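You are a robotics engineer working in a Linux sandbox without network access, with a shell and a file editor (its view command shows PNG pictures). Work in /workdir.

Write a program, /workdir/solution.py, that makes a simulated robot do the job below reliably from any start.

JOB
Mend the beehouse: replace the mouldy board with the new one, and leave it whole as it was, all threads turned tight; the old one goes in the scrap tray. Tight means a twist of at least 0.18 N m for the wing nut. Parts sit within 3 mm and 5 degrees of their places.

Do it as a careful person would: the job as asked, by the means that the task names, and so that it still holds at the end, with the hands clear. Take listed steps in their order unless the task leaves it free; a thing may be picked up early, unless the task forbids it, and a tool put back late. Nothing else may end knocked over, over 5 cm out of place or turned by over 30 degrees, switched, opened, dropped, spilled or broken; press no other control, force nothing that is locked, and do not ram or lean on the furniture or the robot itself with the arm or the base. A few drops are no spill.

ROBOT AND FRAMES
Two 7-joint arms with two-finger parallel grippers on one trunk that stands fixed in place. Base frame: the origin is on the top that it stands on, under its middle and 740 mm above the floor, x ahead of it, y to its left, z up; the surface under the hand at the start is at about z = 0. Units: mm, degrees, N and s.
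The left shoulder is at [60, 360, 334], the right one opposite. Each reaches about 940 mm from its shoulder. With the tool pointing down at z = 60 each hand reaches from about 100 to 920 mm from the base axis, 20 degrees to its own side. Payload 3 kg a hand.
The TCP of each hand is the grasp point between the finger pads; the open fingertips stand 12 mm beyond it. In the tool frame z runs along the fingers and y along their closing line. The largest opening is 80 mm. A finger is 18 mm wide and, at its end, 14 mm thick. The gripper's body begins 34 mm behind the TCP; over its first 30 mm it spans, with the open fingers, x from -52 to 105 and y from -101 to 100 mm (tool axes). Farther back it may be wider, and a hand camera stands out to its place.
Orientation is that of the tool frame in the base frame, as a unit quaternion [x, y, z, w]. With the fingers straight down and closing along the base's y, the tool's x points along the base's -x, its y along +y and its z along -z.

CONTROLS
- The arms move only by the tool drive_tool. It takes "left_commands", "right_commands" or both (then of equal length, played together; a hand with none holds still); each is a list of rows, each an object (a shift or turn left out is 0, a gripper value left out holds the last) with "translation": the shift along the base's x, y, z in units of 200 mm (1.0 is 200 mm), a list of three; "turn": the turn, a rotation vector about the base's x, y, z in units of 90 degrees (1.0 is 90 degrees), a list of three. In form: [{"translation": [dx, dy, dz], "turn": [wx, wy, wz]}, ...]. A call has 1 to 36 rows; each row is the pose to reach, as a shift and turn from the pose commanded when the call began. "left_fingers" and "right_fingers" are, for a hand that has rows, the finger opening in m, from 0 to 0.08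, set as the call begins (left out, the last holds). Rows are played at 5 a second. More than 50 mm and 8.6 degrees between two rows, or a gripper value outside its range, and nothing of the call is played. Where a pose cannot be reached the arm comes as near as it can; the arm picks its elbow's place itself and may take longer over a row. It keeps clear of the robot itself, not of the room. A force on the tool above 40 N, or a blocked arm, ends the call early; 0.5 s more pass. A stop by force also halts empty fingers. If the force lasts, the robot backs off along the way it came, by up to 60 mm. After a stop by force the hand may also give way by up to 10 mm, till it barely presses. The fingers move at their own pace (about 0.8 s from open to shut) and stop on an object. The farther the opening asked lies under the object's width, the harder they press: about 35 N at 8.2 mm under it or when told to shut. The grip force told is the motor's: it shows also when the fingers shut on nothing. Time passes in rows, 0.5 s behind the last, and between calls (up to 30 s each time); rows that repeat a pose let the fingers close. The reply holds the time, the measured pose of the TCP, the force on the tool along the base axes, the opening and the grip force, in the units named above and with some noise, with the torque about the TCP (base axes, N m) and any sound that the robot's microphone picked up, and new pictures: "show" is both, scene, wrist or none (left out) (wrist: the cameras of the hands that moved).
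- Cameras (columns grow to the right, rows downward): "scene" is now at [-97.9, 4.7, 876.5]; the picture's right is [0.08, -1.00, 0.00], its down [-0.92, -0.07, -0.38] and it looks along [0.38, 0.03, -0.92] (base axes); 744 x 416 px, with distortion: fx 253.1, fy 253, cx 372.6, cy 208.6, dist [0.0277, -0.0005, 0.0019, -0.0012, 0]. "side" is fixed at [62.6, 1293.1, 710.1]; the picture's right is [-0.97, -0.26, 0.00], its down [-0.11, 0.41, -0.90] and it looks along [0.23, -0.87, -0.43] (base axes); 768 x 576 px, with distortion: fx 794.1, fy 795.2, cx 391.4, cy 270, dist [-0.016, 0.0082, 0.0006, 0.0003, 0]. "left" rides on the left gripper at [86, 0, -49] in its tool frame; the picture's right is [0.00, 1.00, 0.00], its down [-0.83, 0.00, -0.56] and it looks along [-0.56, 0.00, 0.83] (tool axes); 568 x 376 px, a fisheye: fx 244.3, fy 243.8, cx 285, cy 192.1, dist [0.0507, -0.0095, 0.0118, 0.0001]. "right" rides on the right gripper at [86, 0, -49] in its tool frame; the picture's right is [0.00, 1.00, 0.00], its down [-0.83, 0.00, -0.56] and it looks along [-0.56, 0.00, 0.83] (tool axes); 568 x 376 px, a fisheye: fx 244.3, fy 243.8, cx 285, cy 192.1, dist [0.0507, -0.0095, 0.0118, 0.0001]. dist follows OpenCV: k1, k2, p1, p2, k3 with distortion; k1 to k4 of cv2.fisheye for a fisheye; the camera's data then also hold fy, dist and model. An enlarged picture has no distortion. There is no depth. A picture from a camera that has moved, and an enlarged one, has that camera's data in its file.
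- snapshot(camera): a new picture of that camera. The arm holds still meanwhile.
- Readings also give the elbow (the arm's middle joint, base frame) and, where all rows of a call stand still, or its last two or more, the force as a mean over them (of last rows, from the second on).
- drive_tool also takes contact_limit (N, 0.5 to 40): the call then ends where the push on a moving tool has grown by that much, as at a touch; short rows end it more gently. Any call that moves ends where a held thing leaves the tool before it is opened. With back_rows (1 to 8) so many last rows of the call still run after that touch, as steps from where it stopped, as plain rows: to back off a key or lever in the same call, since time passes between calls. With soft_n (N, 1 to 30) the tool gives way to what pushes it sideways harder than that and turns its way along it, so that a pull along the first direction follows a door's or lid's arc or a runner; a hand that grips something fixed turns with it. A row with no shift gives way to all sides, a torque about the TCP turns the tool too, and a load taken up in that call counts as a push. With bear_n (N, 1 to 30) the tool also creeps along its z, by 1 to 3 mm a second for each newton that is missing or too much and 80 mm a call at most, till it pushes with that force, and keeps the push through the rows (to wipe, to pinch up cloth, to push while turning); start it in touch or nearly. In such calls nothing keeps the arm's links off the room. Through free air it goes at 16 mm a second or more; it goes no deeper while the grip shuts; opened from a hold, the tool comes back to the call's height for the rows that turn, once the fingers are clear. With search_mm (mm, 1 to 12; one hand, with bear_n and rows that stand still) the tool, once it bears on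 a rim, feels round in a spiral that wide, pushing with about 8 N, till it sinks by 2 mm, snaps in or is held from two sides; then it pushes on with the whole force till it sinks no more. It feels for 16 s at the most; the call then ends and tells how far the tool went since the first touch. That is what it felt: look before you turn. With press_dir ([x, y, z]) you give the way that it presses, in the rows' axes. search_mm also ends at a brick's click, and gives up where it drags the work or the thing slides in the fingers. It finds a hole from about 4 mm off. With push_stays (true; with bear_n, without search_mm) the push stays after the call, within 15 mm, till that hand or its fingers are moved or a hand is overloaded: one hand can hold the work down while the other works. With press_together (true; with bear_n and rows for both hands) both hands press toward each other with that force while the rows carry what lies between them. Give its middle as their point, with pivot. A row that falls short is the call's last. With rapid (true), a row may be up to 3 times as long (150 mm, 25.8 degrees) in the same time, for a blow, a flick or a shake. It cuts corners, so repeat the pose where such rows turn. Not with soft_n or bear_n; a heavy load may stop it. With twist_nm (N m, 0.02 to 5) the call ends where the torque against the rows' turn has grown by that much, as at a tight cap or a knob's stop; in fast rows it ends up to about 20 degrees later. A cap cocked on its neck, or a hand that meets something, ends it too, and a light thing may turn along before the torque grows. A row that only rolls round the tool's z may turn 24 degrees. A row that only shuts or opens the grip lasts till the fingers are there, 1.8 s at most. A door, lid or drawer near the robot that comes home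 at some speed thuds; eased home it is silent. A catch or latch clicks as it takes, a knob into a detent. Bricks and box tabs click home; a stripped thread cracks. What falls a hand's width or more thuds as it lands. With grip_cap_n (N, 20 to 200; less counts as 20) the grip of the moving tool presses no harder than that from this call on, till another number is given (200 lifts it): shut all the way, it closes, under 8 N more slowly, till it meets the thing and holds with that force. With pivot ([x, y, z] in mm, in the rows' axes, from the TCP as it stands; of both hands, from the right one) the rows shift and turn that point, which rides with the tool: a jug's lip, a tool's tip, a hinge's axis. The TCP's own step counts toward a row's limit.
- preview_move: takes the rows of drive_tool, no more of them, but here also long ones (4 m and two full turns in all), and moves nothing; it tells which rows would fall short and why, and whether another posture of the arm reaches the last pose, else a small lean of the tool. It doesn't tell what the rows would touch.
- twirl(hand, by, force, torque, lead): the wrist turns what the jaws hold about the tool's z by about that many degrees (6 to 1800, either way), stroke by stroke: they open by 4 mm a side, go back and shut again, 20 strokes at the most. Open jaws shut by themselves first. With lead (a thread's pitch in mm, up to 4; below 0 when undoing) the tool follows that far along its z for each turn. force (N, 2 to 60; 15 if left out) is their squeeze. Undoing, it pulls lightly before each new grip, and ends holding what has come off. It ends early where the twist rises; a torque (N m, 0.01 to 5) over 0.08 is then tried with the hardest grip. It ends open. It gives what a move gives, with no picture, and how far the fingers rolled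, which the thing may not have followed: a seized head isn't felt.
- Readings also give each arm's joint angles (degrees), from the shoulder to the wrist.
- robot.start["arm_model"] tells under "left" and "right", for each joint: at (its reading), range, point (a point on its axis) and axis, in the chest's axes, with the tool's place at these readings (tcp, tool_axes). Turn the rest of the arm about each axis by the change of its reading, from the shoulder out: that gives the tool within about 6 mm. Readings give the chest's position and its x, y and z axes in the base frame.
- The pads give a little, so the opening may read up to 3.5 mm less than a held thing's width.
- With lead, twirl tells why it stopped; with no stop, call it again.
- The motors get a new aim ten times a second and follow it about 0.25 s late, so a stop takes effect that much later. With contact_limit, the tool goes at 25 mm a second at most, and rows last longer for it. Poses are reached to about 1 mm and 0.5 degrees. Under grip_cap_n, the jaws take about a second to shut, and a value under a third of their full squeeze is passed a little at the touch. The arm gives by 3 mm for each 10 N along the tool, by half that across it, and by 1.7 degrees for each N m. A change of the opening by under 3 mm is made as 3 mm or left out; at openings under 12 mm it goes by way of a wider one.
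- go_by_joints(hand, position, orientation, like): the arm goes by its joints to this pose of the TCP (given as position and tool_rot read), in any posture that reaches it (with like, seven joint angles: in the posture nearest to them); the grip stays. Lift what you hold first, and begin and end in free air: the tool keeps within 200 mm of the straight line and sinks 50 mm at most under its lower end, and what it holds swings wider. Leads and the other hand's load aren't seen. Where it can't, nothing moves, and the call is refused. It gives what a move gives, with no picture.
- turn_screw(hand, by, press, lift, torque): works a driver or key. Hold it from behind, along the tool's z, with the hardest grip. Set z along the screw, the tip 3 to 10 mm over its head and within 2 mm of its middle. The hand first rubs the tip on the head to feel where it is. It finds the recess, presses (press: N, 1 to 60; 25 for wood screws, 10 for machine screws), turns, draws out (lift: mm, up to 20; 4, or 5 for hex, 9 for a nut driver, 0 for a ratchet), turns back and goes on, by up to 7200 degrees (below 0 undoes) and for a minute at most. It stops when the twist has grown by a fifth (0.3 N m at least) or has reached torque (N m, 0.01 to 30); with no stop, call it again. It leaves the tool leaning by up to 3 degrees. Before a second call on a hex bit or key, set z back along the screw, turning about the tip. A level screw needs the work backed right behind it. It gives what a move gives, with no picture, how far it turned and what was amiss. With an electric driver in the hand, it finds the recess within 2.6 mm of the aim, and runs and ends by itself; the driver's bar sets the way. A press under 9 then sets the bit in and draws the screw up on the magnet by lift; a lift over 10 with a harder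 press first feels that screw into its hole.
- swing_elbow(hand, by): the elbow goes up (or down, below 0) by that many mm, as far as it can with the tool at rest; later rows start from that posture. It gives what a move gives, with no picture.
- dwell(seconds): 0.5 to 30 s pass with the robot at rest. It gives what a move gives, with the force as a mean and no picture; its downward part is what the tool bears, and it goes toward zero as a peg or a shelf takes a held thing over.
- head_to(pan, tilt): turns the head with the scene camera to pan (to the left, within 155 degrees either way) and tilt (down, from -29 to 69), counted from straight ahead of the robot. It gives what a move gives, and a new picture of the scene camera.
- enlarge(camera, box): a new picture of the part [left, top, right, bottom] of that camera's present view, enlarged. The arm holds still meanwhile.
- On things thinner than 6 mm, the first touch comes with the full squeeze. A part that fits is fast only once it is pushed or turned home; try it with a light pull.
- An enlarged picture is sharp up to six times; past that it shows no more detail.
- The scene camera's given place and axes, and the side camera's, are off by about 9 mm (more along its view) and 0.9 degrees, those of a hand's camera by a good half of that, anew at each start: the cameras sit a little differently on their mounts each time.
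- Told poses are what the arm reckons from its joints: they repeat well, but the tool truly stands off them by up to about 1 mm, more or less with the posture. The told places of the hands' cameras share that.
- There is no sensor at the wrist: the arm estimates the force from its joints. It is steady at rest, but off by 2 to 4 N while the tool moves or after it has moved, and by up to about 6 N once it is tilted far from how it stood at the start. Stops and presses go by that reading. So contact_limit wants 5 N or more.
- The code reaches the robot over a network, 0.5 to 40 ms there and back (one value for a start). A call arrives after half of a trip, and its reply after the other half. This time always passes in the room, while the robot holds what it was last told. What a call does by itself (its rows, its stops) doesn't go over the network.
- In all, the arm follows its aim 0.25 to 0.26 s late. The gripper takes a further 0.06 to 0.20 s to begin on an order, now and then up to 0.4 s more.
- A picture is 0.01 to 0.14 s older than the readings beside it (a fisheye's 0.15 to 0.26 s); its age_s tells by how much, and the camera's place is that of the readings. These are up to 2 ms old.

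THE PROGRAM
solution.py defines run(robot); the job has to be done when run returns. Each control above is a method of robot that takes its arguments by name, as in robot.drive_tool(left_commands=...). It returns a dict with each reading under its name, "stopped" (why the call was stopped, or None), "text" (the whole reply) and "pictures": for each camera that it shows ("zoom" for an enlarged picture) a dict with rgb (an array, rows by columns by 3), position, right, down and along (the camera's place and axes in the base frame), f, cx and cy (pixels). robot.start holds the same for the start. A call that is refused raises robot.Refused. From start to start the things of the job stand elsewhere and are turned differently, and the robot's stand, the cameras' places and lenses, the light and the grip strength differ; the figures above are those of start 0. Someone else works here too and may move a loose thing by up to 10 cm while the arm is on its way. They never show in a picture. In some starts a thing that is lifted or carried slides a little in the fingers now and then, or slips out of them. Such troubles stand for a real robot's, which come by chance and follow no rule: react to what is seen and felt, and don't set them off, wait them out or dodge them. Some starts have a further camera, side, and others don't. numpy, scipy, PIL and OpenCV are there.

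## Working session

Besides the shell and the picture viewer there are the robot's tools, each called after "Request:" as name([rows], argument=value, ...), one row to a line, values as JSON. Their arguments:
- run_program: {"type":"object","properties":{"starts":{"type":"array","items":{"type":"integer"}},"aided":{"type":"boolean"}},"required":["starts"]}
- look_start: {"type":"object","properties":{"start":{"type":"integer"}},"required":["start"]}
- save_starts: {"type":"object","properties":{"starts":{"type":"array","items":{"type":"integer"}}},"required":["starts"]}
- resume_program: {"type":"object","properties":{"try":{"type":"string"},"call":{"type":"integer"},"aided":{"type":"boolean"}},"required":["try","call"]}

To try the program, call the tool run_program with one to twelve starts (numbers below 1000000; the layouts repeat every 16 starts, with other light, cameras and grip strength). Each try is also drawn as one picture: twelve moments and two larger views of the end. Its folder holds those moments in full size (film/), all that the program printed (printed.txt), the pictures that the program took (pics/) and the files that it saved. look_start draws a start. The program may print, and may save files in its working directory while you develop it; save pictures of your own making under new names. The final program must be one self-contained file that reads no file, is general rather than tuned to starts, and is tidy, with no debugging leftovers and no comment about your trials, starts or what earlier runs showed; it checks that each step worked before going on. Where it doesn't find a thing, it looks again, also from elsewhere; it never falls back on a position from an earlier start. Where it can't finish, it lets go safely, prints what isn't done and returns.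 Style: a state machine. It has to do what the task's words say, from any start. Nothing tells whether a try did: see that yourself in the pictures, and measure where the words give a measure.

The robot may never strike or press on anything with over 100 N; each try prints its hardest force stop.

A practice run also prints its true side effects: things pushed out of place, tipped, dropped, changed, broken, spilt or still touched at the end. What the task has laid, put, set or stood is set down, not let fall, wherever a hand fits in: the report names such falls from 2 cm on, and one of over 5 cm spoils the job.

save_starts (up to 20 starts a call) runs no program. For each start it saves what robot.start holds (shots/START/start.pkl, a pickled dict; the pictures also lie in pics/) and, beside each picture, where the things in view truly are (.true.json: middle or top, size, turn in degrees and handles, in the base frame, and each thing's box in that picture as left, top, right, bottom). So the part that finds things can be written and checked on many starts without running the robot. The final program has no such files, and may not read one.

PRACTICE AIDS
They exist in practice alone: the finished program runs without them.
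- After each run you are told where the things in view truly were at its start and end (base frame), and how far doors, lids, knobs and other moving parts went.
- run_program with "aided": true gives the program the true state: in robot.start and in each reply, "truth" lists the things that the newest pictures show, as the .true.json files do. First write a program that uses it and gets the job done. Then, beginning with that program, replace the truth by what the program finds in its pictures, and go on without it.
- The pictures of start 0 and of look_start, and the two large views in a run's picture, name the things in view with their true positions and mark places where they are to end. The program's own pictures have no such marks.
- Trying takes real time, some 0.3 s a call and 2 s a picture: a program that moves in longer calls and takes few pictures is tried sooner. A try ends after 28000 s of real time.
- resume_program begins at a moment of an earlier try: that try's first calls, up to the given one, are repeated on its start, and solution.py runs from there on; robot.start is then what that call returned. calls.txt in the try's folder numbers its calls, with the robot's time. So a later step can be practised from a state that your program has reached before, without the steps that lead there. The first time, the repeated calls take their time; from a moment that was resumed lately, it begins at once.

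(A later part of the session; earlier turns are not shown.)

```bash
cd /workdir && cat src/c_things.py
```

```text
# ---------------------------------------------------------------- things
# A part's frame lies in the middle of its underside, with x along its length.

ROD_X, ROD_TOP, FOOT_TOP, TRAY_FLOOR = 45, 161, 22, 4


class Shape:
    """Visible edges, solid boxes, and the top face by whose colour the shape is sought."""

    def __init__(self, half, height, edges, blocks, face=None, border=8, upright=(), fingers=0):
        self.half, self.height, self.blocks, self.upright = half, height, blocks, upright
        self.fixed_edges = edges
        self.face, x, y = face or (flat(z=height), *half)
        self.inside = carry(self.face, grid(np.linspace(-.92, .92, 9) * x, np.linspace(-.88, .88, 5) * y, [0]))
        self.outside = carry(self.face, outline(x + border, y + border, 0, (x + y + 2 * border) / 10)[:, :3])
        self.claim = np.vstack([outline(*half, 0, 12)[:, :3], self.inside[::2] * (1, 1, 0),
                                grid(steps(20, 10), (-fingers, fingers), [0])])
        self.skin = np.vstack([carry(m, grid(*[np.linspace(-h, h, int(h / (5 + min(max(half), 200) / 25)) + 2) for h in size]))
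                               for m, size in blocks])

    def edges(self, eye):
        return np.vstack([self.fixed_edges] + [flanks(*cylinder, eye) for cylinder in self.upright])


def board_shape():
    """Four grooves run from the open end at -x to an end wall at +x."""
    sides = [((-75, y, 16), (67.5, y, 16)) for y in (7.3, 14.8, 18.2, 25.7)]
    ends = [((-75, a, 16), (-75, b, 16)) for a, b in ((0, 7.3), (14.8, 18.2), (25.7, 29))]
    ends += [((67.5, a, 16), (67.5, b, 16)) for a, b in ((7.3, 14.8), (18.2, 25.7))] + [((75, 0, 16), (75, 29, 16))]
    half = np.vstack([lines(sides, 12), lines([((-75, 29, 16), (75, 29, 16))], 6), lines(ends, 2)])
    edges = [mirrored(half, 1), mirrored(circle(ROD_X, 0, 16, 3.6, 16), 0), outline(75, 29, 0, 10)]
    return Shape((75, 29), 16, np.vstack(edges), [block(75, 29, (0, 16))], fingers=48)


def roof_shape():
    quarter = np.vstack([lines([((0, 12, 30), (88, 12, 30)), ((0, 46, 4), (88, 46, 4))], 6),
                         lines([((88, 0, 30), (88, 12, 30)), ((88, 16, 16.7), (88, 46, 4))], 3)])
    edges = [mirrored(mirrored(quarter, 0), 1), mirrored(circle(ROD_X, 0, 30, 3.6, 16), 0)]
    blocks = [block(88, 46, (0, 4)), block(88, 28, (0, 11)), block(88, 12, (0, 30))]
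    return Shape((88, 46), 30, np.vstack(edges), blocks, (flat(z=8), 88, 46), 10)


def nut_shape():
    profile = [(4.7, 10.4), (12, 20), (18, 20), (18, 10.5)]
    wing = [((a, 2, b), (c, 2, d)) for (a, b), (c, d) in zip(profile, profile[1:])]
    wing = np.vstack([mirrored(lines(wing, 2), 1), lines([((x, -2, 20), (x, 2, 20)) for x in (12, 18)], 1.3)])
    rim = circle(0, 0, 10.4, 7.4, 28)
    edges = [mirrored(wing, 0), rim[np.abs(rim[:, 1]) > 2.5], circle(0, 0, 10.4, 2.75, 16)]
    blocks = [block(5.2, 5.2, (0, 10), flat(yaw=yaw)) for yaw in (0, 45)] + [block(12, 2, (4, 11))]
    blocks += [block(x, 2, (10.5, 20)) for x in ((12, 18), (-18, -12))]
    return Shape((18, 7.5), 20, np.vstack(edges), blocks, (flat(z=11), 12, 4), 16, [(0, 7.4, 2, 9)], 36)


def foot_shape():
    rods = (-ROD_X, ROD_X)
    edges = [outline(95, 54.7, FOOT_TOP, 5, 3)] + [circle(x, 0, ROD_TOP, 1.5, 8) for x in rods]
    blocks = [block(95, 55, (0, FOOT_TOP))] + [block((x - 2, x + 2), 2, (FOOT_TOP, ROD_TOP)) for x in rods]
    return Shape((95, 55), FOOT_TOP, np.vstack(edges), blocks, upright=[(x, 3, 127, 157) for x in rods])


def tray_shape():
    walls = [block((s * 100, s * 104), 59, (0, 28)) for s in (1, -1)] + [block(104, (s * 55, s * 59), (0, 28)) for s in (1, -1)]
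    return Shape((104, 59), 28, outline(104, 59, 28, 5, 14), walls + [block(100, 55, (0, TRAY_FLOOR))],
                 (flat(z=24), 104, 59), 10)


def leaflet_shape():
    """A sheet that leans back towards +x, on its stand."""
    sheet = frame((-29, 0, 132.5), (0, -63, 0))
    blocks = [block(149, 210, (-4, 0), sheet), block((30, 97), 210, (0, 60)), block((30, 60), 210, (0, 200))]
    return Shape((97, 210), 265, carried(sheet, outline(148.5, 210, 0, 10)), blocks, (sheet, 148.5, 210), 14)


def trunk_shape():
    """The foot of the robot's pole and the bases of its arms."""
    bases = [block(x, y, (0, z), flat(y=side)) for side in (360, -360)
             for x, y, z in (((0, 132), 45, 140), ((-90, 108), 72, 140), ((-90, 80), 95, 20))]
    return Shape((200, 455), 140, None, bases + [block(45, 45, (0, 300))])


BOARD, ROOF, NUT, FOOT = board_shape(), roof_shape(), nut_shape(), foot_shape()
TRAY, LEAFLET, TRUNK = tray_shape(), leaflet_shape(), trunk_shape()

# Colours as log red/green, log blue/green and, where it tells, log brightness; all counted from the bench top's.
YELLOW, BRASS, TERRACOTTA = (-.03, -.68, 0), (.08, -.7, 0), (.34, -.16, 0)
BLACK, WHITE = (-.2, .19, -.7), (-.21, .15, .73)


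class Thing:
    """A thing and what carries it: the bench (None), another thing or an arm."""

    def __init__(self, name, shape, *colours, home=None):
        self.name, self.shape, self.colours, self.home = name, shape, list(colours), home
        self.carrier = self.offset = None

    @property
    def pose(self):
        return self.offset if self.carrier is None else self.carrier.pose @ self.offset

    def set(self, pose, carrier=None):
        self.carrier, self.offset = carrier, pose if carrier is None else inv(carrier.pose) @ pose

    def blocks(self):
        return moved(self.pose, self.shape.blocks)

    def skin(self):
        return carry(self.pose, self.shape.skin)

    def edges(self, eye):
        return carried(self.pose, self.shape.edges(carry(inv(self.pose), eye)))


def tints(view, bench):
    """Each pixel's colour, counted from the bench top's."""
    red, green, blue = np.moveaxis(view.logs, -1, 0)
    return np.stack([red - green, blue - green, view.logs.max(-1)], -1) - np.float32(bench)


def bench_colour(view):
    """The colour that most of the bench top in this view has."""
    uv = view.pixels(grid(steps(240, 15) + 380, steps(450, 15), [0]))
    colours = view.sample(tints(view, 0), uv[view.frames(uv)])
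    return np.median(colours[colours[:, 0] > np.median(colours[:, 0])], 0)


def likeness(view, bench, colours):
    """0 to 1 per pixel: how well it matches one of the colours."""
    tint, best = tints(view, bench), 0
    for *hue, light in colours:
        size = norm(hue)
        along, across = tint[..., :2] @ np.float32(hue) / size, tint[..., :2] @ np.float32([-hue[1], hue[0]]) / size
        match = np.clip((along / size - .35) / .3, 0, 1) * np.exp(-(across / (.08 + .27 * np.abs(along))) ** 4)
        if light:
            match *= np.clip(tint[..., 2] / light * 3 + .2, 0, 1)
        best = np.maximum(best, match)
    return best


def seek(view, match, shape, places, blocks, yaws=None):
    """The pose, at one of the places, where the shape's top face best covers the matching pixels; and its score."""
    middles = places + (0, 0, shape.face[2, 3])
    places = places[view.sample(cv2.blur(match, (5, 5)), view.pixels(middles)) > .3]
    places = places[view.sees(places + (0, 0, shape.face[2, 3]), blocks)]
    best = None, 0
    for yaw in np.arange(-90, 90, 5) if yaws is None else yaws:
        if len(places):
            uv = [view.pixels(carry(flat(yaw=yaw), points) + places[:, None]) for points in (shape.inside, shape.outside)]
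            inside, outside = ((view.sample(match, u) * view.frames(u)).mean(1) for u in uv)
            score = inside - outside
            if score.max() > best[1]:
                best = flat(*places[score.argmax()], yaw), score.max()
    return best


def align(view, edges, pose, reach, swing, blocks):
    """The slide and turn on the level, about `pose`, that lays the edges on the picture's; and the share met."""
    edges = edges[view.sees(edges[:, :3], blocks)]
    if len(edges) < 25:
        return np.eye(4), 0
    centre = frame(pose[:3, 3])
    local = carried(inv(centre), edges)
    pitch = norm(edges[:, :3] - view.eye, axis=1).min() / view.picture['f']
    step = max(1.6 * pitch, reach / 9)
    shifts = grid(steps(step * np.ceil(reach / step), step), steps(step * np.ceil(reach / step), step), [0])
    turn = np.degrees(1.5 * step / norm(local[:, :2], axis=1).max())
    yaws = steps(turn * np.ceil(swing / turn), turn)
    scores = np.array([view.support(carried(centre @ flat(yaw=yaw), local), shifts, 1.0) for yaw in yaws])
    row, column = np.unravel_index(scores.argmax(), scores.shape)
    start = centre @ flat(*shifts[column], yaws[row])
    x, share = fit_edges(lambda x: [(view, view.camera, carried(start @ flat(*x), local))], (3, 3, .7, 5), (3, 2, 2))
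    return start @ flat(x[0], x[1], 0, x[3]) @ inv(centre), share


def lengthwise(view, edges, pose, blocks):
    """The slide along the pose's x at which the edges find most support in the picture."""
    edges, slides = edges[view.sees(edges[:, :3], blocks)], steps(105, 1)
    return slides[view.support(edges, np.outer(slides, pose[:3, 0]), 1.0).argmax()] if len(edges) else 0


@cache
def hand_blocks(gap):
    """The gripper, its camera and its flange, in tool axes."""
    fingers = [block(10, np.sort(s * (gap / 2 + np.array(y))), z)
               for s in (1, -1) for y, z in (((0, 14), (-8, 12)), ((6, 21), (-18, -8)), ((4, 25), (-34, -18)))]
    return fingers + [block(18, 101, (-50, -34)), block(26, 103, (-100, -50)), block((-52, -26), 17, (-84, -44)),
                      block((66, 106), 24, (-70, -34)), block((55, 90), 14, (-95, -66)), block((26, 60), 14, (-110, -82)),
                      block(46, 46, (-170, -100))]


def own_blocks(view):
    """What of the hand stands in its camera's way."""
    return moved(view.tool, hand_blocks(view.gap)[:8])


def fit_in_hand(view, shape, pose, reach):
    """The pose of a held part that may have slid or tipped between the pads; and the share of edges met."""
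    def edges_at(placed):
        edges = carried(placed, shape.edges(carry(inv(placed), view.eye)))
        return edges[view.sees(edges[:, :3], own_blocks(view) + moved(placed, shape.blocks))]

    best = pose, -1
    shifts = grid(steps(reach, .75), [0], steps(reach, .75)) @ view.tool[:3, :3].T
    for tip in steps(reach, 1):
        tipped = view.tool @ frame(turn=(0, tip, 0)) @ inv(view.tool) @ pose
        edges = edges_at(tipped)
        if len(edges) >= 20:
            scores = view.support(edges, shifts, 1.5)
            if scores.max() > best[1]:
                best = frame(shifts[scores.argmax()]) @ tipped, scores.max()
    if best[1] < 0:
        return pose, 0
    local = carried(inv(view.tool), edges_at(best[0]))
    x, share = fit_edges(lambda x: [(view, view.camera, carried(view.tool @ nudge(x), local))],
                         (2, .5, 2, .2, 2, .2), (4, 3, 2))
    return view.tool @ nudge(x) @ inv(view.tool) @ best[0], share


def closed_end(view, pose, blocks):
    """Above 0 where the board's end wall lies at its +x end: only at the open end do grooves break the top face."""
    contrast = []
    for end in (-1, 1):
        along = end * np.array([69.5, 71, 72.5])
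        groove, rib = (carry(pose, grid(along, across, [16])) for across in ((-22, -11, 11, 22), (-3, -1, 1, 3)))
        seen = view.sees(groove, blocks) & view.sees(rib, blocks)
        if seen.sum() < 5:
            return 0
        groove, rib = (view.sample(view.logs, view.pixels(points[seen])) for points in (groove, rib))
        contrast.append(np.median(norm(groove - rib, axis=1)))
    return contrast[0] - contrast[1]


def rib_colours(view, bench, pose, blocks):
    """The colours along a board's middle rib."""
    points = grid(steps(70, 2), steps(5, 2.5), [16])
    points = carry(pose, points[np.abs(np.abs(points[:, 0]) - ROD_X) > 6])
    return view.sample(tints(view, bench), view.pixels(points[view.sees(points, blocks)]))
```

```bash
cd /workdir && cat src/d_arms.py src/e_bench.py
```

```text
# ---------------------------------------------------------------- arms


class Mishap(Exception):
    """A step has gone wrong in a way that a fresh look may mend. `lost` is a thing that has to be found anew."""

    def __init__(self, what, lost=None):
        super().__init__(what)
        self.lost = lost


class Arm:
    """Moves one hand along poses and keeps its readings."""

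    NEAR, FAR = 212, 706  # the distances from shoulder to wrist that the elbow can make

    def __init__(self, robot, side, rest):
        self.robot, self.side, self.rest = robot, side, rest
        self.sign = 1 if side == 'left' else -1
        self.shoulder = np.array([60, 360 * self.sign, 334])
        self.mount = self.held = None
        self.read(robot.start)
        self.aim = self.pose

    def read(self, reply):
        keys = 'position', 'tool_rot', 'finger_gap', 'contact_force', 'torque'
        place, turn, self.gap, force, torque = (reply[f'{self.side}_{key}'] for key in keys)
        self.pose = frame(place, Rotation.from_quat(turn).as_rotvec(degrees=True))
        self.load, self.twist = -force[2], torque[2]

    def wrist(self, pose):
        back = carry(pose, (0, 0, -207))
        inward = self.shoulder - back
        inward -= pose[:3, 2] * (inward @ pose[:3, 2])
        return back + 88 * inward / norm(inward)

    def span(self, pose):
        return norm(self.wrist(pose) - self.shoulder)

    def bearing(self, pose):
        return np.degrees(np.arctan2(pose[1, 3] - self.shoulder[1], pose[0, 3] - self.shoulder[0]))

    def roll(self, pose):
        """The tool's heading, counted from the middle of the last joint's range."""
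        return wrap(heading(pose) - self.bearing(pose) + 45 * self.sign)

    def reaches(self, pose, spare=0):
        return self.NEAR + spare <= self.span(pose) <= self.FAR - spare and abs(self.roll(pose)) < 140

    def in_reach(self, pose, spare=4):
        """The pose, leant about the TCP just so far that the arm spans it."""
        across, centre = flat(yaw=self.bearing(pose))[:3, 1], frame(pose[:3, 3])
        for _ in range(45):
            span = self.span(pose)
            if self.NEAR + spare <= span <= self.FAR - spare:
                break
            pose = centre @ frame(turn=across * (1 if span < self.FAR / 2 else -1)) @ inv(centre) @ pose
        return pose

    def midway(self, goal, height):
        """A pose half way to the goal, drawn in towards the shoulder."""
        bearing, roll = ((angle(self.aim) + angle(goal)) / 2 for angle in (self.bearing, self.roll))
        return flat(*self.shoulder[:2], height, bearing) @ grip(430, 0, 0, roll - 45 * self.sign)

    def blocks(self, pose, gap, laden):
        """The hand and the wrist; if laden, also what the hand holds."""
        blocks = moved(pose, hand_blocks(gap)) + [block((-60, 134), 60, (-55, 60), flat(*self.wrist(pose), self.bearing(pose)))]
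        return blocks + (moved(pose @ self.held.offset, self.held.shape.blocks) if laden and self.held else [])

    def path(self, *poses, pace=45, turn=8):
        """Rows from the present aim through the poses. They go round the shoulder, and the wrist stays in its range."""
        rows, pivot = [], frame(self.shoulder)
        for start, goal in zip((self.aim, *poses), poses):
            swing = wrap(self.bearing(goal) - self.bearing(start))
            yaw = swing + self.roll(goal) - self.roll(start)
            tilt = turn_of(inv(start) @ flat(yaw=-yaw) @ goal)
            a, b = start[:3, 3] - self.shoulder, carry(flat(yaw=-swing), goal[:3, 3] - self.shoulder)
            length = np.hypot(norm(b - a), np.radians(swing) * max(norm(a[:2]), norm(b[:2])))
            count = int(max(1, np.ceil(length / pace), np.ceil(np.hypot(yaw, norm(tilt)) / turn)))
            for share in np.arange(1, count + 1) / count:
                rows.append(flat(yaw=yaw * share) @ start @ frame(turn=tilt * share))
                rows[-1][:3, 3] = carry(pivot @ flat(yaw=swing * share), a + share * (b - a))
        return rows

    def commands(self, rows):
        commands, last = [], np.zeros(3)
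        for row in rows:
            turn = turn_of(row @ inv(self.aim))
            last = min(turn, turn * (1 - 360 / (norm(turn) + 1e-9)), key=lambda way: norm(way - last))
            commands.append({'translation': ((row - self.aim)[:3, 3] / 200).tolist(), 'turn': (last / 90).tolist()})
        return {f'{self.side}_commands': commands}

    def can(self, rows):
        rows = rows[::-(len(rows) // 37 + 1)][::-1]
        return 'fall short' not in self.robot.preview_move(**self.commands(rows))['text']

    def play(self, rows, gap=None, **limits):
        """Plays the rows; False where one of the given limits has ended them."""
        fingers = {} if gap is None else {f'{self.side}_fingers': gap / 1000}
        for first in range(0, len(rows), 36):
            part = rows[first:first + 36]
            reply = self.robot.drive_tool(**self.commands(part), **fingers, **limits)
            self.read(reply)
            stopped = reply['stopped']
            if not stopped and ('bear_n' in limits or close(self.pose, part[-1], 5, 4)):
                self.aim = self.pose if 'bear_n' in limits else part[-1]
                continue
            self.aim = self.pose
            if stopped and 'asked' in stopped:
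                return False
            raise Mishap(f'the {self.side} hand was ' + (stopped or 'left short of its aim'))
        return True

    def move(self, *poses, gap=None, settle=2, **pace):
        """Sets the fingers, then goes through the poses and comes to rest."""
        rows = [self.aim] * (gap is not None) + self.path(*poses, **pace)
        self.play(rows + rows[-1:] * settle, gap)

    def feel(self, goal, force):
        """Goes slowly to the goal or to a touch. Returns how far the goal still is."""
        self.play(self.path(goal, pace=5), contact_limit=force)
        return differ(self.aim, goal)[0]

    def fold(self, joints):
        """Takes the posture nearest to these joint angles at the place of rest, if there is a way to it."""
        turn = Rotation.from_matrix(self.rest[:3, :3]).as_quat()
        with suppress(self.robot.Refused):
            self.read(self.robot.go_by_joints(hand=self.side, position=self.rest[:3, 3].tolist(),
                                              orientation=turn.tolist(), like=joints))
            self.aim = self.pose

    def look(self, box=None):
        """A picture from the hand at rest. The next move starts from where the hand truly is."""
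        reply = self.robot.enlarge(camera=self.side, box=box) if box else self.robot.snapshot(camera=self.side)
        view = View(next(iter(reply['pictures'].values())), self.pose[:3, 3], self.gap, CAMERA if self.mount is None else self.mount)
        self.pose = self.aim = view.tool
        return view
# ---------------------------------------------------------------- the bench

BOARDS, NUT_SEAT, NUT_START = 6, 148, 154.5
WALL, BENCH_END = 715, -395  # the working room ends here, ahead and to the right
SPOTS = grid(np.arange(150, WALL, 15), np.arange(BENCH_END, 340, 15), [0])


class Bench:
    """What stands on the bench, kept up to date from pictures."""

    def __init__(self):
        self.house, self.trunk = Thing('beehouse', FOOT), Thing('robot', TRUNK)
        self.tray, self.leaflet = Thing('scrap tray', TRAY, BLACK), Thing('leaflet', LEAFLET, WHITE)
        self.new = Thing('new board', BOARD, YELLOW)
        self.boards = [Thing(f'board {n + 1}', BOARD, home=flat(z=FOOT_TOP + 16 * n)) for n in range(BOARDS)]
        self.roof = Thing('roof', ROOF, TERRACOTTA, home=flat(z=FOOT_TOP + 16 * BOARDS))
        self.nuts = [Thing(f'{name} wing nut', NUT, BRASS, home=flat(x, 0, NUT_START))
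                     for name, x in (('near', -ROD_X), ('far', ROD_X))]
        self.trunk.set(flat())
        for part in self.boards + [self.roof]:
            part.carrier, part.offset = self.house, part.home
        for nut in self.nuts:
            nut.carrier, nut.offset = self.house, at_height(nut.home, NUT_SEAT)
        self.colour, self.bare, self.reserved = None, np.zeros(len(SPOTS), bool), {}

    def things(self, but=()):
        """The things whose place is known."""
        things = [self.trunk, self.leaflet, self.tray, self.house, self.new, self.roof] + self.boards + self.nuts
        return [thing for thing in things if thing not in but and thing.offset is not None
                and (thing.carrier is not self.house or self.house.offset is not None)]

    def stack(self):
        return [part for part in self.boards + [self.new, self.roof] if part.carrier is self.house]

    def top(self):
        """The uppermost of the parts that are stacked on the rods."""
        return max(self.stack(), key=lambda part: part.offset[2, 3], default=self.house)

    def screens(self, view, but=()):
        """All that may hide something in this view."""
        return own_blocks(view) + [box for thing in self.things(but) for box in thing.blocks()]

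    def note_bare(self, view):
        """Marks the spots at which the view shows bare bench top."""
        if self.colour is None:
            self.colour = bench_colour(view)
        tint = np.abs(view.sample(cv2.medianBlur(tints(view, self.colour), 5), view.pixels(SPOTS)))
        self.bare |= view.sees(SPOTS, self.screens(view)) & (tint < (.14, .14, .6)).all(1)

    def edges(self, view, thing):
        return np.vstack([part.edges(view.eye) for part in ([thing, self.top()] if thing is self.house else [thing])])

    def match(self, view, thing, reach):
        """Shifts a thing to where the view shows its edges. Returns the share of them met, or 0 if the colour is wrong."""
        swing = 90 if thing.shape is NUT else 6
        shift, share = align(view, self.edges(view, thing), thing.pose, reach, swing, self.screens(view))
        thing.set(shift @ thing.pose, thing.carrier)
        part = self.top() if thing is self.house else thing
        face = carry(part.pose, part.shape.inside)
        face = face[view.sees(face, self.screens(view, [part]))]
        if len(face) > 8 and part.colours:
            share *= view.sample(likeness(view, self.colour, part.colours), view.pixels(face)).mean() > .25
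        return share

    def track(self, view, thing, reach=8):
        """Corrects the pose of a thing that lies about where it was, or slid along its length; False if it isn't there."""
        before = thing.offset
        share, best = self.match(view, thing, reach), thing.offset
        slide = lengthwise(view, self.edges(view, thing), thing.pose, self.screens(view))
        if thing.shape is not NUT and abs(slide) > 3:
            thing.offset = best @ flat(slide)
            share, best = max((share, best), (self.match(view, thing, 4) - .05, thing.offset), key=lambda fit: fit[0])
        thing.offset = best if share > .55 else before
        if share > .55 and thing.shape is BOARD and closed_end(view, thing.pose, self.screens(view)) < -.2:
            thing.offset = best @ flat(yaw=180)
            self.match(view, thing, reach)
        return share > .55

    def look_alikes(self, thing, colours):
        """The other things that have one of these colours."""
        return [other for other in self.things([thing]) if other.carrier is not thing and any(
            norm(np.subtract(a, b)[:2]) < .3 and a[2] * b[2] >= 0 for a in colours for b in other.colours)]

    def spot(self, view, thing):
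        """Finds the thing in the view: where it was, or else wherever its colour shows."""
        if thing.offset is not None and self.track(view, thing):
            return True
        sought = self.top() if thing is self.house else thing
        rise = sought.offset[2, 3] if thing is self.house else 0
        step = {NUT: 3, LEAFLET: 12}.get(sought.shape, 6)
        places = grid(steps(360, step) + 360, steps(720, step), [rise])
        own = [thing] + [part for part in self.things() if part.carrier is thing]
        taken = [box for other in self.look_alikes(thing, sought.colours) if other is not thing.carrier for box in other.blocks()]
        match = likeness(view, self.colour, sought.colours) * ~view.covered(taken)
        pose, score = seek(view, match, sought.shape, places, self.screens(view, own),
                           steps(45, 3) if thing is self.leaflet else None)
        if score < .4:
            return False
        before = thing.carrier, thing.offset
        if thing.offset is not None and abs(wrap(heading(pose) - heading(thing.pose))) > 90:
            pose = pose @ flat(yaw=180)
        if self.in_tray(pose, thing):
            thing.set(at_height(pose, TRAY_FLOOR), self.tray)
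        else:
            thing.set(at_height(pose, 0))
        if self.track(view, thing, 2 * step):
            return True
        thing.carrier, thing.offset = before
        return False

    def in_tray(self, pose, thing):
        if thing is self.tray or self.tray.offset is None:
            return False
        return (np.abs(carry(inv(self.tray.pose), pose[:3, 3])[:2]) < TRAY.half).all()

    def on_rod(self, view, place):
        """The place, shifted to the tip of the rod that the view shows there."""
        foot, eye = frame((*place[:2, 3], 0)), view.eye - place[:3, 3]
        edges = np.vstack([circle(0, 0, ROD_TOP, 1.65, 16), flanks(0, 3, NUT_SEAT + 1, ROD_TOP - 4, eye, .7)])
        shift, share = align(view, carried(foot, edges), foot, 3, 0, own_blocks(view))
        return frame((shift @ foot - foot)[:3, 3] * (share > .6)) @ place

    def sits(self, view, part):
        """Whether the view shows the part lying flat at its place on the rods."""
        if part.shape is NUT:
            return self.track(view, part, 4)
        if not self.track(view, self.house):
            return False
        pose, share = fit_in_hand(view, part.shape, part.pose, 6)
        return share > .55 and close(pose, part.pose, 2.5, 2)

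    def examine(self, view, board):
        """Learns a stacked board's colour and which way it faces. True if it is blotched with mould."""
        if closed_end(view, board.pose, self.screens(view)) < 0:
            board.offset = board.home = board.offset @ flat(yaw=180)
        colours = rib_colours(view, self.colour, board.pose, self.screens(view))
        mouldy = np.ptp(np.percentile(colours[:, 1], (25, 75))) > .19
        board.colours = [YELLOW, BLACK] if mouldy else [(*np.median(colours[:, :2], 0), 0)]
        return mouldy

    def clearances(self, arm, poses, gap, but=(), laden=True):
        """For each pose of the arm's tool, the room that is left to the things, the wall and the bench top."""
        points = np.vstack([thing.skin() for thing in self.things([arm.held, *but])])
        rooms = []
        for pose in poses:
            blocks = arm.blocks(pose, gap, laden)
            near = points[norm(points - carry(pose, (0, 0, -100)), axis=1) < 260]
            extents = np.array([np.abs(middle[:3, :3]) @ half * (1, 0, -1) + middle[:3, 3] for middle, half in blocks])
            rooms.append(min(distance(blocks, near).min(initial=WALL - extents[:, 0].max()), extents[6:10, 2].min()))
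        return np.array(rooms)

    def room(self, shape, pose, but=()):
        """How far a shape at this pose, and the fingers that hold it, would be from the things, seen from above."""
        points = np.vstack([thing.skin() for thing in self.things(but)])
        return cKDTree(points[:, :2]).query(carry(pose, shape.claim)[:, :2])[0].min()

    def free_places(self, part, arms, margin, avoid=()):
        """Poses on the bare bench with this margin round the part and the fingers; those that waste least room first."""
        poses = {thing: thing.pose for thing in self.things([part])}
        claims = [carry(pose, thing.shape.claim) for thing, pose in [*poses.items(), *self.reserved.items()] if thing is not part]
        points = np.vstack([thing.skin() for thing in poses] + claims)
        crowd, tall, spots = cKDTree(points[:, :2]), cKDTree(points[points[:, 2] > 40, :2]), SPOTS[:, :2]
        usable = (crowd.query(spots)[0] > part.shape.half[1] + margin) & (tall.query(spots)[0] > 60)
        for arm in arms:
            usable &= np.abs(norm(spots - arm.shoulder[:2], axis=1) - 525) < 250
        for thing in avoid:
            usable &= norm(spots - thing.pose[:2, 3], axis=1) > 300
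        spots = spots[usable]
        cost = norm(spots - part.pose[:2, 3], axis=1) / 20
        places = []
        for yaw in range(0, 180, 15):
            covered = spots[:, None] + carry(flat(yaw=yaw), part.shape.claim)[:, :2]
            edge = np.minimum(WALL - covered[..., 0], covered[..., 1] - BENCH_END + margin)
            room = np.minimum(crowd.query(covered, distance_upper_bound=150)[0], np.minimum(edge, 150))
            fits = room.min(1) > margin
            bare = self.bare[cKDTree(SPOTS[:, :2]).query(covered[fits])[1]].mean(1)
            costs = (cost + room.mean(1))[fits] + 300 * np.maximum(.9 - bare, 0)
            places += [(c, *spot, 0, yaw) for c, spot in zip(costs, spots[fits])]
        return (flat(*place[1:]) for place in sorted(places))
```

```bash
cd /workdir && cat src/f_hands.py
```

```text
# ---------------------------------------------------------------- handling

CRUISE, HOVER, MARGINS = 230, 45, (30, 22, 14)

# For each shape: the tool's pose on it, the opening with which to come and go, and the opening while it is held.
# A board is held off its middle, so that the rods pass on either side of the hand's body.
HOLDS = {BOARD: (grip(-12.7, 0, 14), 69, 57.4), ROOF: (grip(0, 0, 32), 60, 23.5), NUT: (grip(0, 0, 14), 46, 13.4)}
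# Postures of the left arm at rest: ready for work, and with its wide shoulder joint turned out of the right hand's way.
READY, TUCKED = [-55, 0, 0, 90, 0, 90, 0], [55, 0, -110, 90, 0, 90, 0]
ODD_HOLDS = [grip(along, 0, 14 + lean / 10, 0, lean) for lean in (0, 12, 24, 34) for along in (-12.7, 15, -40, 40)]


class Hands:
    """Looking, taking and setting down, with one arm at work and the other at rest."""

    def __init__(self, robot, bench):
        self.bench = bench
        self.right = Arm(robot, 'right', grip(300, -600, 520))
        self.left = Arm(robot, 'left', flat(60, 360, 0, 55) @ grip(560, 0, 520))
        self.lookouts = {self.right: grip(330, -200, 330, 0, 20), self.left: grip(330, 480, 400, 0, 20)}
        self.working = None

    def other(self, arm):
        return self.left if arm is self.right else self.right

    def use(self, arm):
        """Makes this the arm at work."""
        if arm is not self.working:
            self.travel(self.other(arm), self.other(arm).rest)
            self.left.fold(READY if arm is self.left else TUCKED)
            self.working = arm
        if arm.mount is None:
            self.calibrate(arm)

    def calibrate(self, arm):
        """Finds from the hand's own fingers where its camera sits."""
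        for yaw in (0, 25, -25):
            self.travel(arm, flat(*self.lookouts[arm][:3, 3], yaw) @ grip(lean=20), 80)
            mount, share = mount_from_fingers(arm.look([90, 230, 480, 376]))
            if share > .75:
                arm.mount = mount
                return
        raise Mishap(f'the {arm.side} camera does not show the fingers clearly')

    def route(self, arm, goal, gap, then=()):
        """Rows to the goal, straight or over the things, whichever leaves more room; None if there is no way."""
        up, down = ([arm.in_reach(at_height(pose, CRUISE))] * bool(pose[2, 3] < CRUISE) for pose in (arm.aim, goal))
        ways = []
        for poses in ([goal], up + down + [goal], up + [arm.midway(goal, CRUISE + 20)] + down + [goal]):
            rooms = self.bench.clearances(arm, arm.path(*poses, pace=14), gap)
            if rooms.min() > 1:
                ways.append((np.square(np.maximum(28 - rooms, 0)).sum() + len(rooms), poses))
        for _, poses in sorted(ways, key=lambda way: way[0]):
            if arm.can(arm.path(*poses, *then)):
                return arm.path(*poses) + [goal] * 2

    def travel(self, arm, goal, gap=None):
        if gap is None and close(arm.aim, goal, 1, 1):
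            return
        rows = self.route(arm, goal, arm.gap if gap is None else gap)
        if not rows:
            raise Mishap(f'the {arm.side} hand has no free way')
        arm.play(rows, gap)

    def suits(self, arm, goal, gap, but=(), spare=0):
        """Whether the hand can come down to the goal from above."""
        if not arm.reaches(goal, spare):
            return False
        descent = [arm.in_reach(raised(goal, rise), 0) for rise in (0, HOVER / 2, HOVER)]
        return self.bench.clearances(arm, descent, gap, but, laden=False).min() > (1.5 if goal[2, 3] > 40 else 8 + spare / 2)

    def plan(self, arm, goals, gap, but=()):
        """The first goal that the arm can get to, and the rows that bring it above that goal."""
        for goal in islice((goal for goal in goals if self.suits(arm, goal, gap, but)), 30):
            self.use(arm)
            rows = self.route(arm, arm.in_reach(raised(goal, HOVER)), gap, [goal])
            if rows:
                return goal, rows
        return None, None

    def grips(self, arm, part, pose, odd=False):
        """Tool poses for holding a part, the handiest first: a stacked part so that the camera faces away from the robot."""
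        def effort(turned):
            if part.shape is NUT or odd or part.home is None:
                return abs(arm.roll(pose @ turned))
            return abs(heading(self.bench.house.pose @ part.home @ turned))

        for hold in ODD_HOLDS if odd and part.shape is BOARD else HOLDS[part.shape][:1]:
            yield from (pose @ turned for turned in sorted((hold, flat(yaw=180) @ hold), key=effort))

    def plan_grip(self, arm, part, odd=False):
        return self.plan(arm, self.grips(arm, part, part.pose, odd), HOLDS[part.shape][1], [part])

    def find(self, thing):
        """Looks for a thing from one place after another, first from above its last place."""
        views = [(self.right, grip(260, 0, 400)), (self.left, self.lookouts[self.left]),
                 (self.right, self.lookouts[self.right]), (self.right, grip(330, 130, 380, 180)),
                 (self.right, grip(400, 220, 340, 0, 20)), (self.right, grip(520, -220, 340, 0, 20)),
                 (self.left, grip(400, 560, 340, -140))]
        if thing.offset is not None:
            x, y = thing.pose[:2, 3]
            arm = self.left if y > 300 else self.right
            above = flat(x, y, 330, arm.bearing(thing.pose)) @ grip(50, 0, 0, 0, 10)
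            views.insert(0, (arm, arm.in_reach(above)))
        for arm, pose in views:
            self.use(arm)
            rows = self.route(arm, pose, 80)
            if rows:
                arm.play(rows, 80)
                view = arm.look()
                self.bench.note_bare(view)
                if self.bench.spot(view, thing):
                    return view
        raise Mishap(f'the {thing.name} is not to be found')

    def look_at_house(self):
        """A look from close beside the house, which shows its rods and its top part."""
        arm, house = self.right, self.bench.house
        self.use(arm)
        yaw = 180 * (abs(wrap(heading(house.pose))) > 90)
        self.travel(arm, house.pose @ flat(yaw=yaw) @ grip(-12.7, -55, CRUISE - 20), 80)
        return arm.look()

    def view_house(self):
        view = self.look_at_house()
        if not self.bench.spot(view, self.bench.house):
            raise Mishap('the beehouse is not as it should be', self.bench.house)
        return view

    def trace(self, part):
        """Finds a part that has got away: on the rods if it was over them, or else wherever it has fallen."""
        house, last, before = self.bench.house, part.pose, (part.carrier, part.offset)
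        if part.home is not None and apart(last, house.pose @ part.home) < 12:
            part.set(house.pose @ part.home if part.carrier is not house else last, house)
            if self.bench.sits(self.look_at_house(), part):
                return
        if part.carrier is house or last[2, 3] > TRAY_FLOOR + 1:
            part.set(flat(*last[:2, 3], 0, heading(last)))
        try:
            self.find(part)
        except Mishap:
            part.carrier, part.offset = before
            raise

    def approach(self, arm, part, odd=False):
        """Brings the open hand above the part and looks at it there. Returns the pose in which to grip it."""
        on_rods = part.carrier is self.bench.house and part.shape is not NUT
        for _ in range(4):
            goal, rows = self.plan_grip(arm, part, odd)
            if not rows:
                raise Mishap(f'the {arm.side} hand cannot get at the {part.name}', part)
            arm.play(rows, HOLDS[part.shape][1])
            hold, seen = inv(part.pose) @ goal, self.bench.house if on_rods else part
            if not self.bench.spot(arm.look(), seen):
                raise Mishap(f'the {part.name} is not where it was', seen)
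            for yaw in (0, 180) if part.shape is NUT else (0,):
                if close(part.pose @ flat(yaw=yaw) @ hold, goal, 6, 5):
                    return part.pose @ flat(yaw=yaw) @ hold
        raise Mishap(f'the {part.name} is seen somewhere else each time', part)

    def seize(self, arm, part, odd=False):
        """Shuts the fingers on a part, without lifting it."""
        goal = self.approach(arm, part, odd)
        arm.move(arm.in_reach(raised(goal, 22), 0), pace=12, settle=0)
        if arm.feel(goal, 10) > 1.5 and arm.feel(goal, 10) > 1.5:
            raise Mishap(f'something is in the way at the {part.name}', part)
        arm.move(gap=0, settle=1)
        if abs(arm.gap - HOLDS[part.shape][2]) > 3:
            raise Mishap(f'the fingers did not shut on the {part.name}', part)

    def lift(self, arm, part):
        """Lifts a seized part clear of the bench, or of the rods."""
        start, before = arm.aim, (part.carrier, part.offset)
        rise = ROD_TOP + 22 - part.pose[2, 3] if part.carrier is self.bench.house else HOVER
        part.carrier, part.offset, arm.held = arm, inv(start) @ part.pose, part
        arm.move(arm.in_reach(raised(start, rise)), pace=8)
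        if arm.load > 9:
            arm.move(start, pace=5)
            arm.held, (part.carrier, part.offset) = None, before
            raise Mishap(f'the {part.name} does not come free')
        self.check_hold(arm)

    def take(self, arm, part, odd=False):
        self.seize(arm, part, odd)
        self.lift(arm, part)

    def check_hold(self, arm):
        """Looks how the held part now lies between the fingers."""
        part, view = arm.held, arm.look()
        if abs(arm.gap - HOLDS[part.shape][2]) < 4:
            if part.shape is NUT:
                return view
            for reach in (7, 16):
                pose, share = fit_in_hand(view, part.shape, part.pose, reach)
                if share > .55:
                    part.set(pose, arm)
                    return view
        raise Mishap(f'the {part.name} has slipped', part)

    def let_go(self, arm, part, rise):
        arm.held = None
        arm.move(arm.in_reach(raised(arm.aim, rise)), gap=HOLDS[part.shape][1], pace=15)
        return arm.look()

    def lower(self, arm, place):
        """Lowers the held part until it touches. Returns how far above the place it then is."""
        part = arm.held
        goal = arm.in_reach(raised(place, -6) @ inv(part.offset), 0)
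        for _ in range(2):
            height = arm.feel(goal, 7) - 6
            if height < 2.5:
                break
        return height

    def set_down(self, arm, places, carrier=None, blind=False):
        """Sets the held part down at the first of the places that suits, on the bench or in the tray."""
        part, but = arm.held, [carrier]
        for _ in range(4):
            places_now = [carrier.pose @ place for place in places] if carrier else places
            goals = (place @ inv(part.offset) for place in places_now)
            goal, rows = self.plan(arm, map(arm.in_reach, goals) if carrier else goals, arm.gap, but)
            if not rows:
                raise Mishap(f'there is no place for the {part.name}')
            arm.play(rows)
            place = goal @ part.offset
            view = arm.look() if blind else self.check_hold(arm)
            if not carrier:
                break
            before = carrier.pose
            if not self.bench.track(view, carrier):
                raise Mishap(f'the {carrier.name} is not where it was', carrier)
            if close(before, carrier.pose, 4, 3):
                break
        place = flat(*place[:2, 3], TRAY_FLOOR if carrier else 0, heading(place))
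        if self.lower(arm, place) > 9 and not blind:
            raise Mishap(f'something lies under the {part.name}')
        part.set(place, carrier)
        if not self.bench.spot(self.let_go(arm, part, HOVER), part):
            raise Mishap(f'the {part.name} does not lie where it was put', part)

    def places(self, arm, part, margin):
        """Where this arm may lay a part so that the right hand can take it again, not in the way of the new board."""
        new = self.bench.new
        stuck = new is not part and new.carrier is None and not self.takes(self.right, new, new.pose)
        for place in self.bench.free_places(part, {arm, self.right}, margin, [new] * stuck):
            if self.takes(self.right, part, place) and (arm is self.right or self.takes(arm, part, place, True)):
                yield place

    def reserve(self, parts):
        """Shares out the bench among parts that will be laid aside, with as wide a margin as all of them can have."""
        for margin in MARGINS:
            reserved = self.bench.reserved = {}
            for part in parts:
                for place in islice(self.places(self.left if part is self.bench.new else self.right, part, margin), 1):
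                    reserved[part] = place
            if len(reserved) == len(parts):
                return

    def park(self, arm, blind=False):
        """Lays the held part aside: at its reserved place if that is still free, else at any other."""
        bench, part = self.bench, arm.held

        def choices():
            if part in bench.reserved and bench.room(part.shape, bench.reserved[part], [part]) > 10:
                yield bench.reserved[part]
            for margin in MARGINS:
                yield from islice(self.places(arm, part, margin), 0, 40, 4)
            bench.reserved.clear()
            yield from self.places(arm, part, MARGINS[-1])

        def turns(place):
            return sorted((place, place @ flat(yaw=180)), key=lambda pose: abs(arm.roll(pose @ inv(part.offset))))

        self.set_down(arm, (pose for place in choices() for pose in turns(place)), blind=blind)
        bench.reserved.pop(part, None)

    def takes(self, arm, part, pose, odd=False):
        """Whether the hand could take the part, with ease, if it lay at this pose."""
        return any(apart(goal, frame(self.other(arm).shoulder)) > 225 and arm.reaches(raised(goal, HOVER), 15)
                   and self.suits(arm, goal, HOLDS[part.shape][1], [part], 15)
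                   for goal in self.grips(arm, part, pose, odd))

    def pass_on(self, part):
        """Where the right hand can't hold a part as it should, takes it anyhow and lays it anew. True if it now can."""
        if self.plan_grip(self.right, part)[1]:
            return True
        for arm in (self.left, self.right):
            if self.plan_grip(arm, part, True)[1]:
                self.take(arm, part, True)
                self.park(arm)
                return True
        return False

    def thread(self):
        """Lowers the part in the right hand over the rods to its place. False if it has to be gripped anew first."""
        arm, bench = self.right, self.bench
        part, house = arm.held, bench.house

        def over(place, y=0):
            return at_height(flat(y=y) @ place, ROD_TOP + (20 if y else 9)) @ inv(part.offset)

        for attempt in range(4):
            turns = range(0, 360, 30) if part.shape is NUT else (0,)
            home = min((part.home @ flat(yaw=yaw) for yaw in turns), key=lambda home: abs(heading(over(house.pose @ home))))
            self.travel(arm, over(house.pose @ home, -30 if part.shape is NUT else -80))
            if not bench.spot(self.check_hold(arm), house):
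                raise Mishap('the beehouse is not where it was', house)
            place = house.pose @ home
            self.travel(arm, raised(over(place), 15))
            view = self.check_hold(arm)
            if part.shape is NUT:
                place = bench.on_rod(view, place)
            if not self.suits(arm, place @ inv(part.offset), arm.gap, bench.stack()):
                return False
            arm.move(over(place), pace=6)
            height = self.lower(arm, place)
            if height < min(9, ROD_TOP - 2.5 - place[2, 3]):
                part.set(place, house)
                if not bench.sits(self.let_go(arm, part, HOVER), part):
                    raise Mishap(f'the {part.name} does not sit on the rods', part)
                return True
            arm.move(raised(over(place), 12), pace=8)
        return False

    def clear(self, arm):
        """Draws the hand up out of the work and lays aside what it holds. Returns a part that has got away."""
        part, lost = arm.held, None
        if part and arm.gap < 2.5:
            part.set(part.pose)
            arm.held, lost = None, part
        if arm.aim[2, 3] < CRUISE - 5:
            gap = 0 if arm.held or arm.gap < 2.5 else min(arm.gap + 12, 80)
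            with suppress(Mishap):
                arm.move(arm.in_reach(at_height(arm.aim, CRUISE)), gap=gap, pace=10)
        if arm.held:
            try:
                self.check_hold(arm)
            except Mishap:
                if arm.gap < 2.5:
                    return self.clear(arm)
                self.park(arm, blind=True)
            else:
                self.park(arm)
        return lost

    def drag(self, part):
        """Draws a part that no hand can grip into the open, with the shut fingertips on its top."""
        bench, top = self.bench, part.shape.height + 12
        least = min(bench.room(part.shape, part.pose, [part]) - 2, 12)
        touches = [(arm, arm.in_reach(part.pose @ grip(*np.multiply(part.shape.half, spot), top, yaw), 12))
                   for arm in (self.right, self.left) for yaw in range(0, 360, 20)
                   for spot in ((.7, 0), (-.7, 0), (.7, .5), (.7, -.5), (-.7, .5), (-.7, -.5))]
        touches = [(arm, goal) for arm, goal in touches if goal[2, 2] < -.8 and self.suits(arm, goal, 0, [part])]
        touches.sort(key=lambda touch: (touch[1][2, 2].round(1), abs(touch[0].roll(touch[1]))))
        for shift in sorted(grid(steps(210, 30), steps(210, 30), [0]), key=norm):
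            way = [frame(shift * share) for share in np.linspace(.2, 1, 5)]
            end = way[-1] @ part.pose
            if norm(shift) < 55 or end[0, 3] < 150 or min(bench.room(part.shape, step @ part.pose, [part]) for step in way) < least:
                continue
            if not (self.takes(self.right, part, end) or self.takes(self.left, part, end, True)):
                continue
            for arm in (self.right, self.left):
                goals = (goal for hand, goal in touches if hand is arm and shift @ (goal - part.pose)[:3, 3] > 0
                         and all(self.suits(arm, step @ goal, 0, [part]) for step in way))
                goal, rows = self.plan(arm, goals, 0, [part])
                if rows and arm.can(rows + [goal] + [step @ goal for step in way]):
                    return self.draw(arm, part, goal, rows, shift)
        raise Mishap(f'no hand can get at the {part.name}', part)

    def draw(self, arm, part, goal, rows, shift):
        before = part.pose
        arm.play(rows, 0)
        if not self.bench.spot(arm.look(), part):
            raise Mishap(f'the {part.name} is not where it was', part)
        if apart(before, part.pose) > 8:
            return
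        arm.move(raised(goal, 14), pace=12, settle=0)
        if arm.feel(raised(goal, -8), 6) > 2:
            pressed = raised(arm.aim, -1.8)
            arm.move(pressed, frame(shift) @ pressed, pace=2.5)
            part.set(frame(.85 * shift) @ part.pose)
        arm.move(arm.in_reach(raised(arm.aim, 60)), pace=15)
        self.find(part)
```

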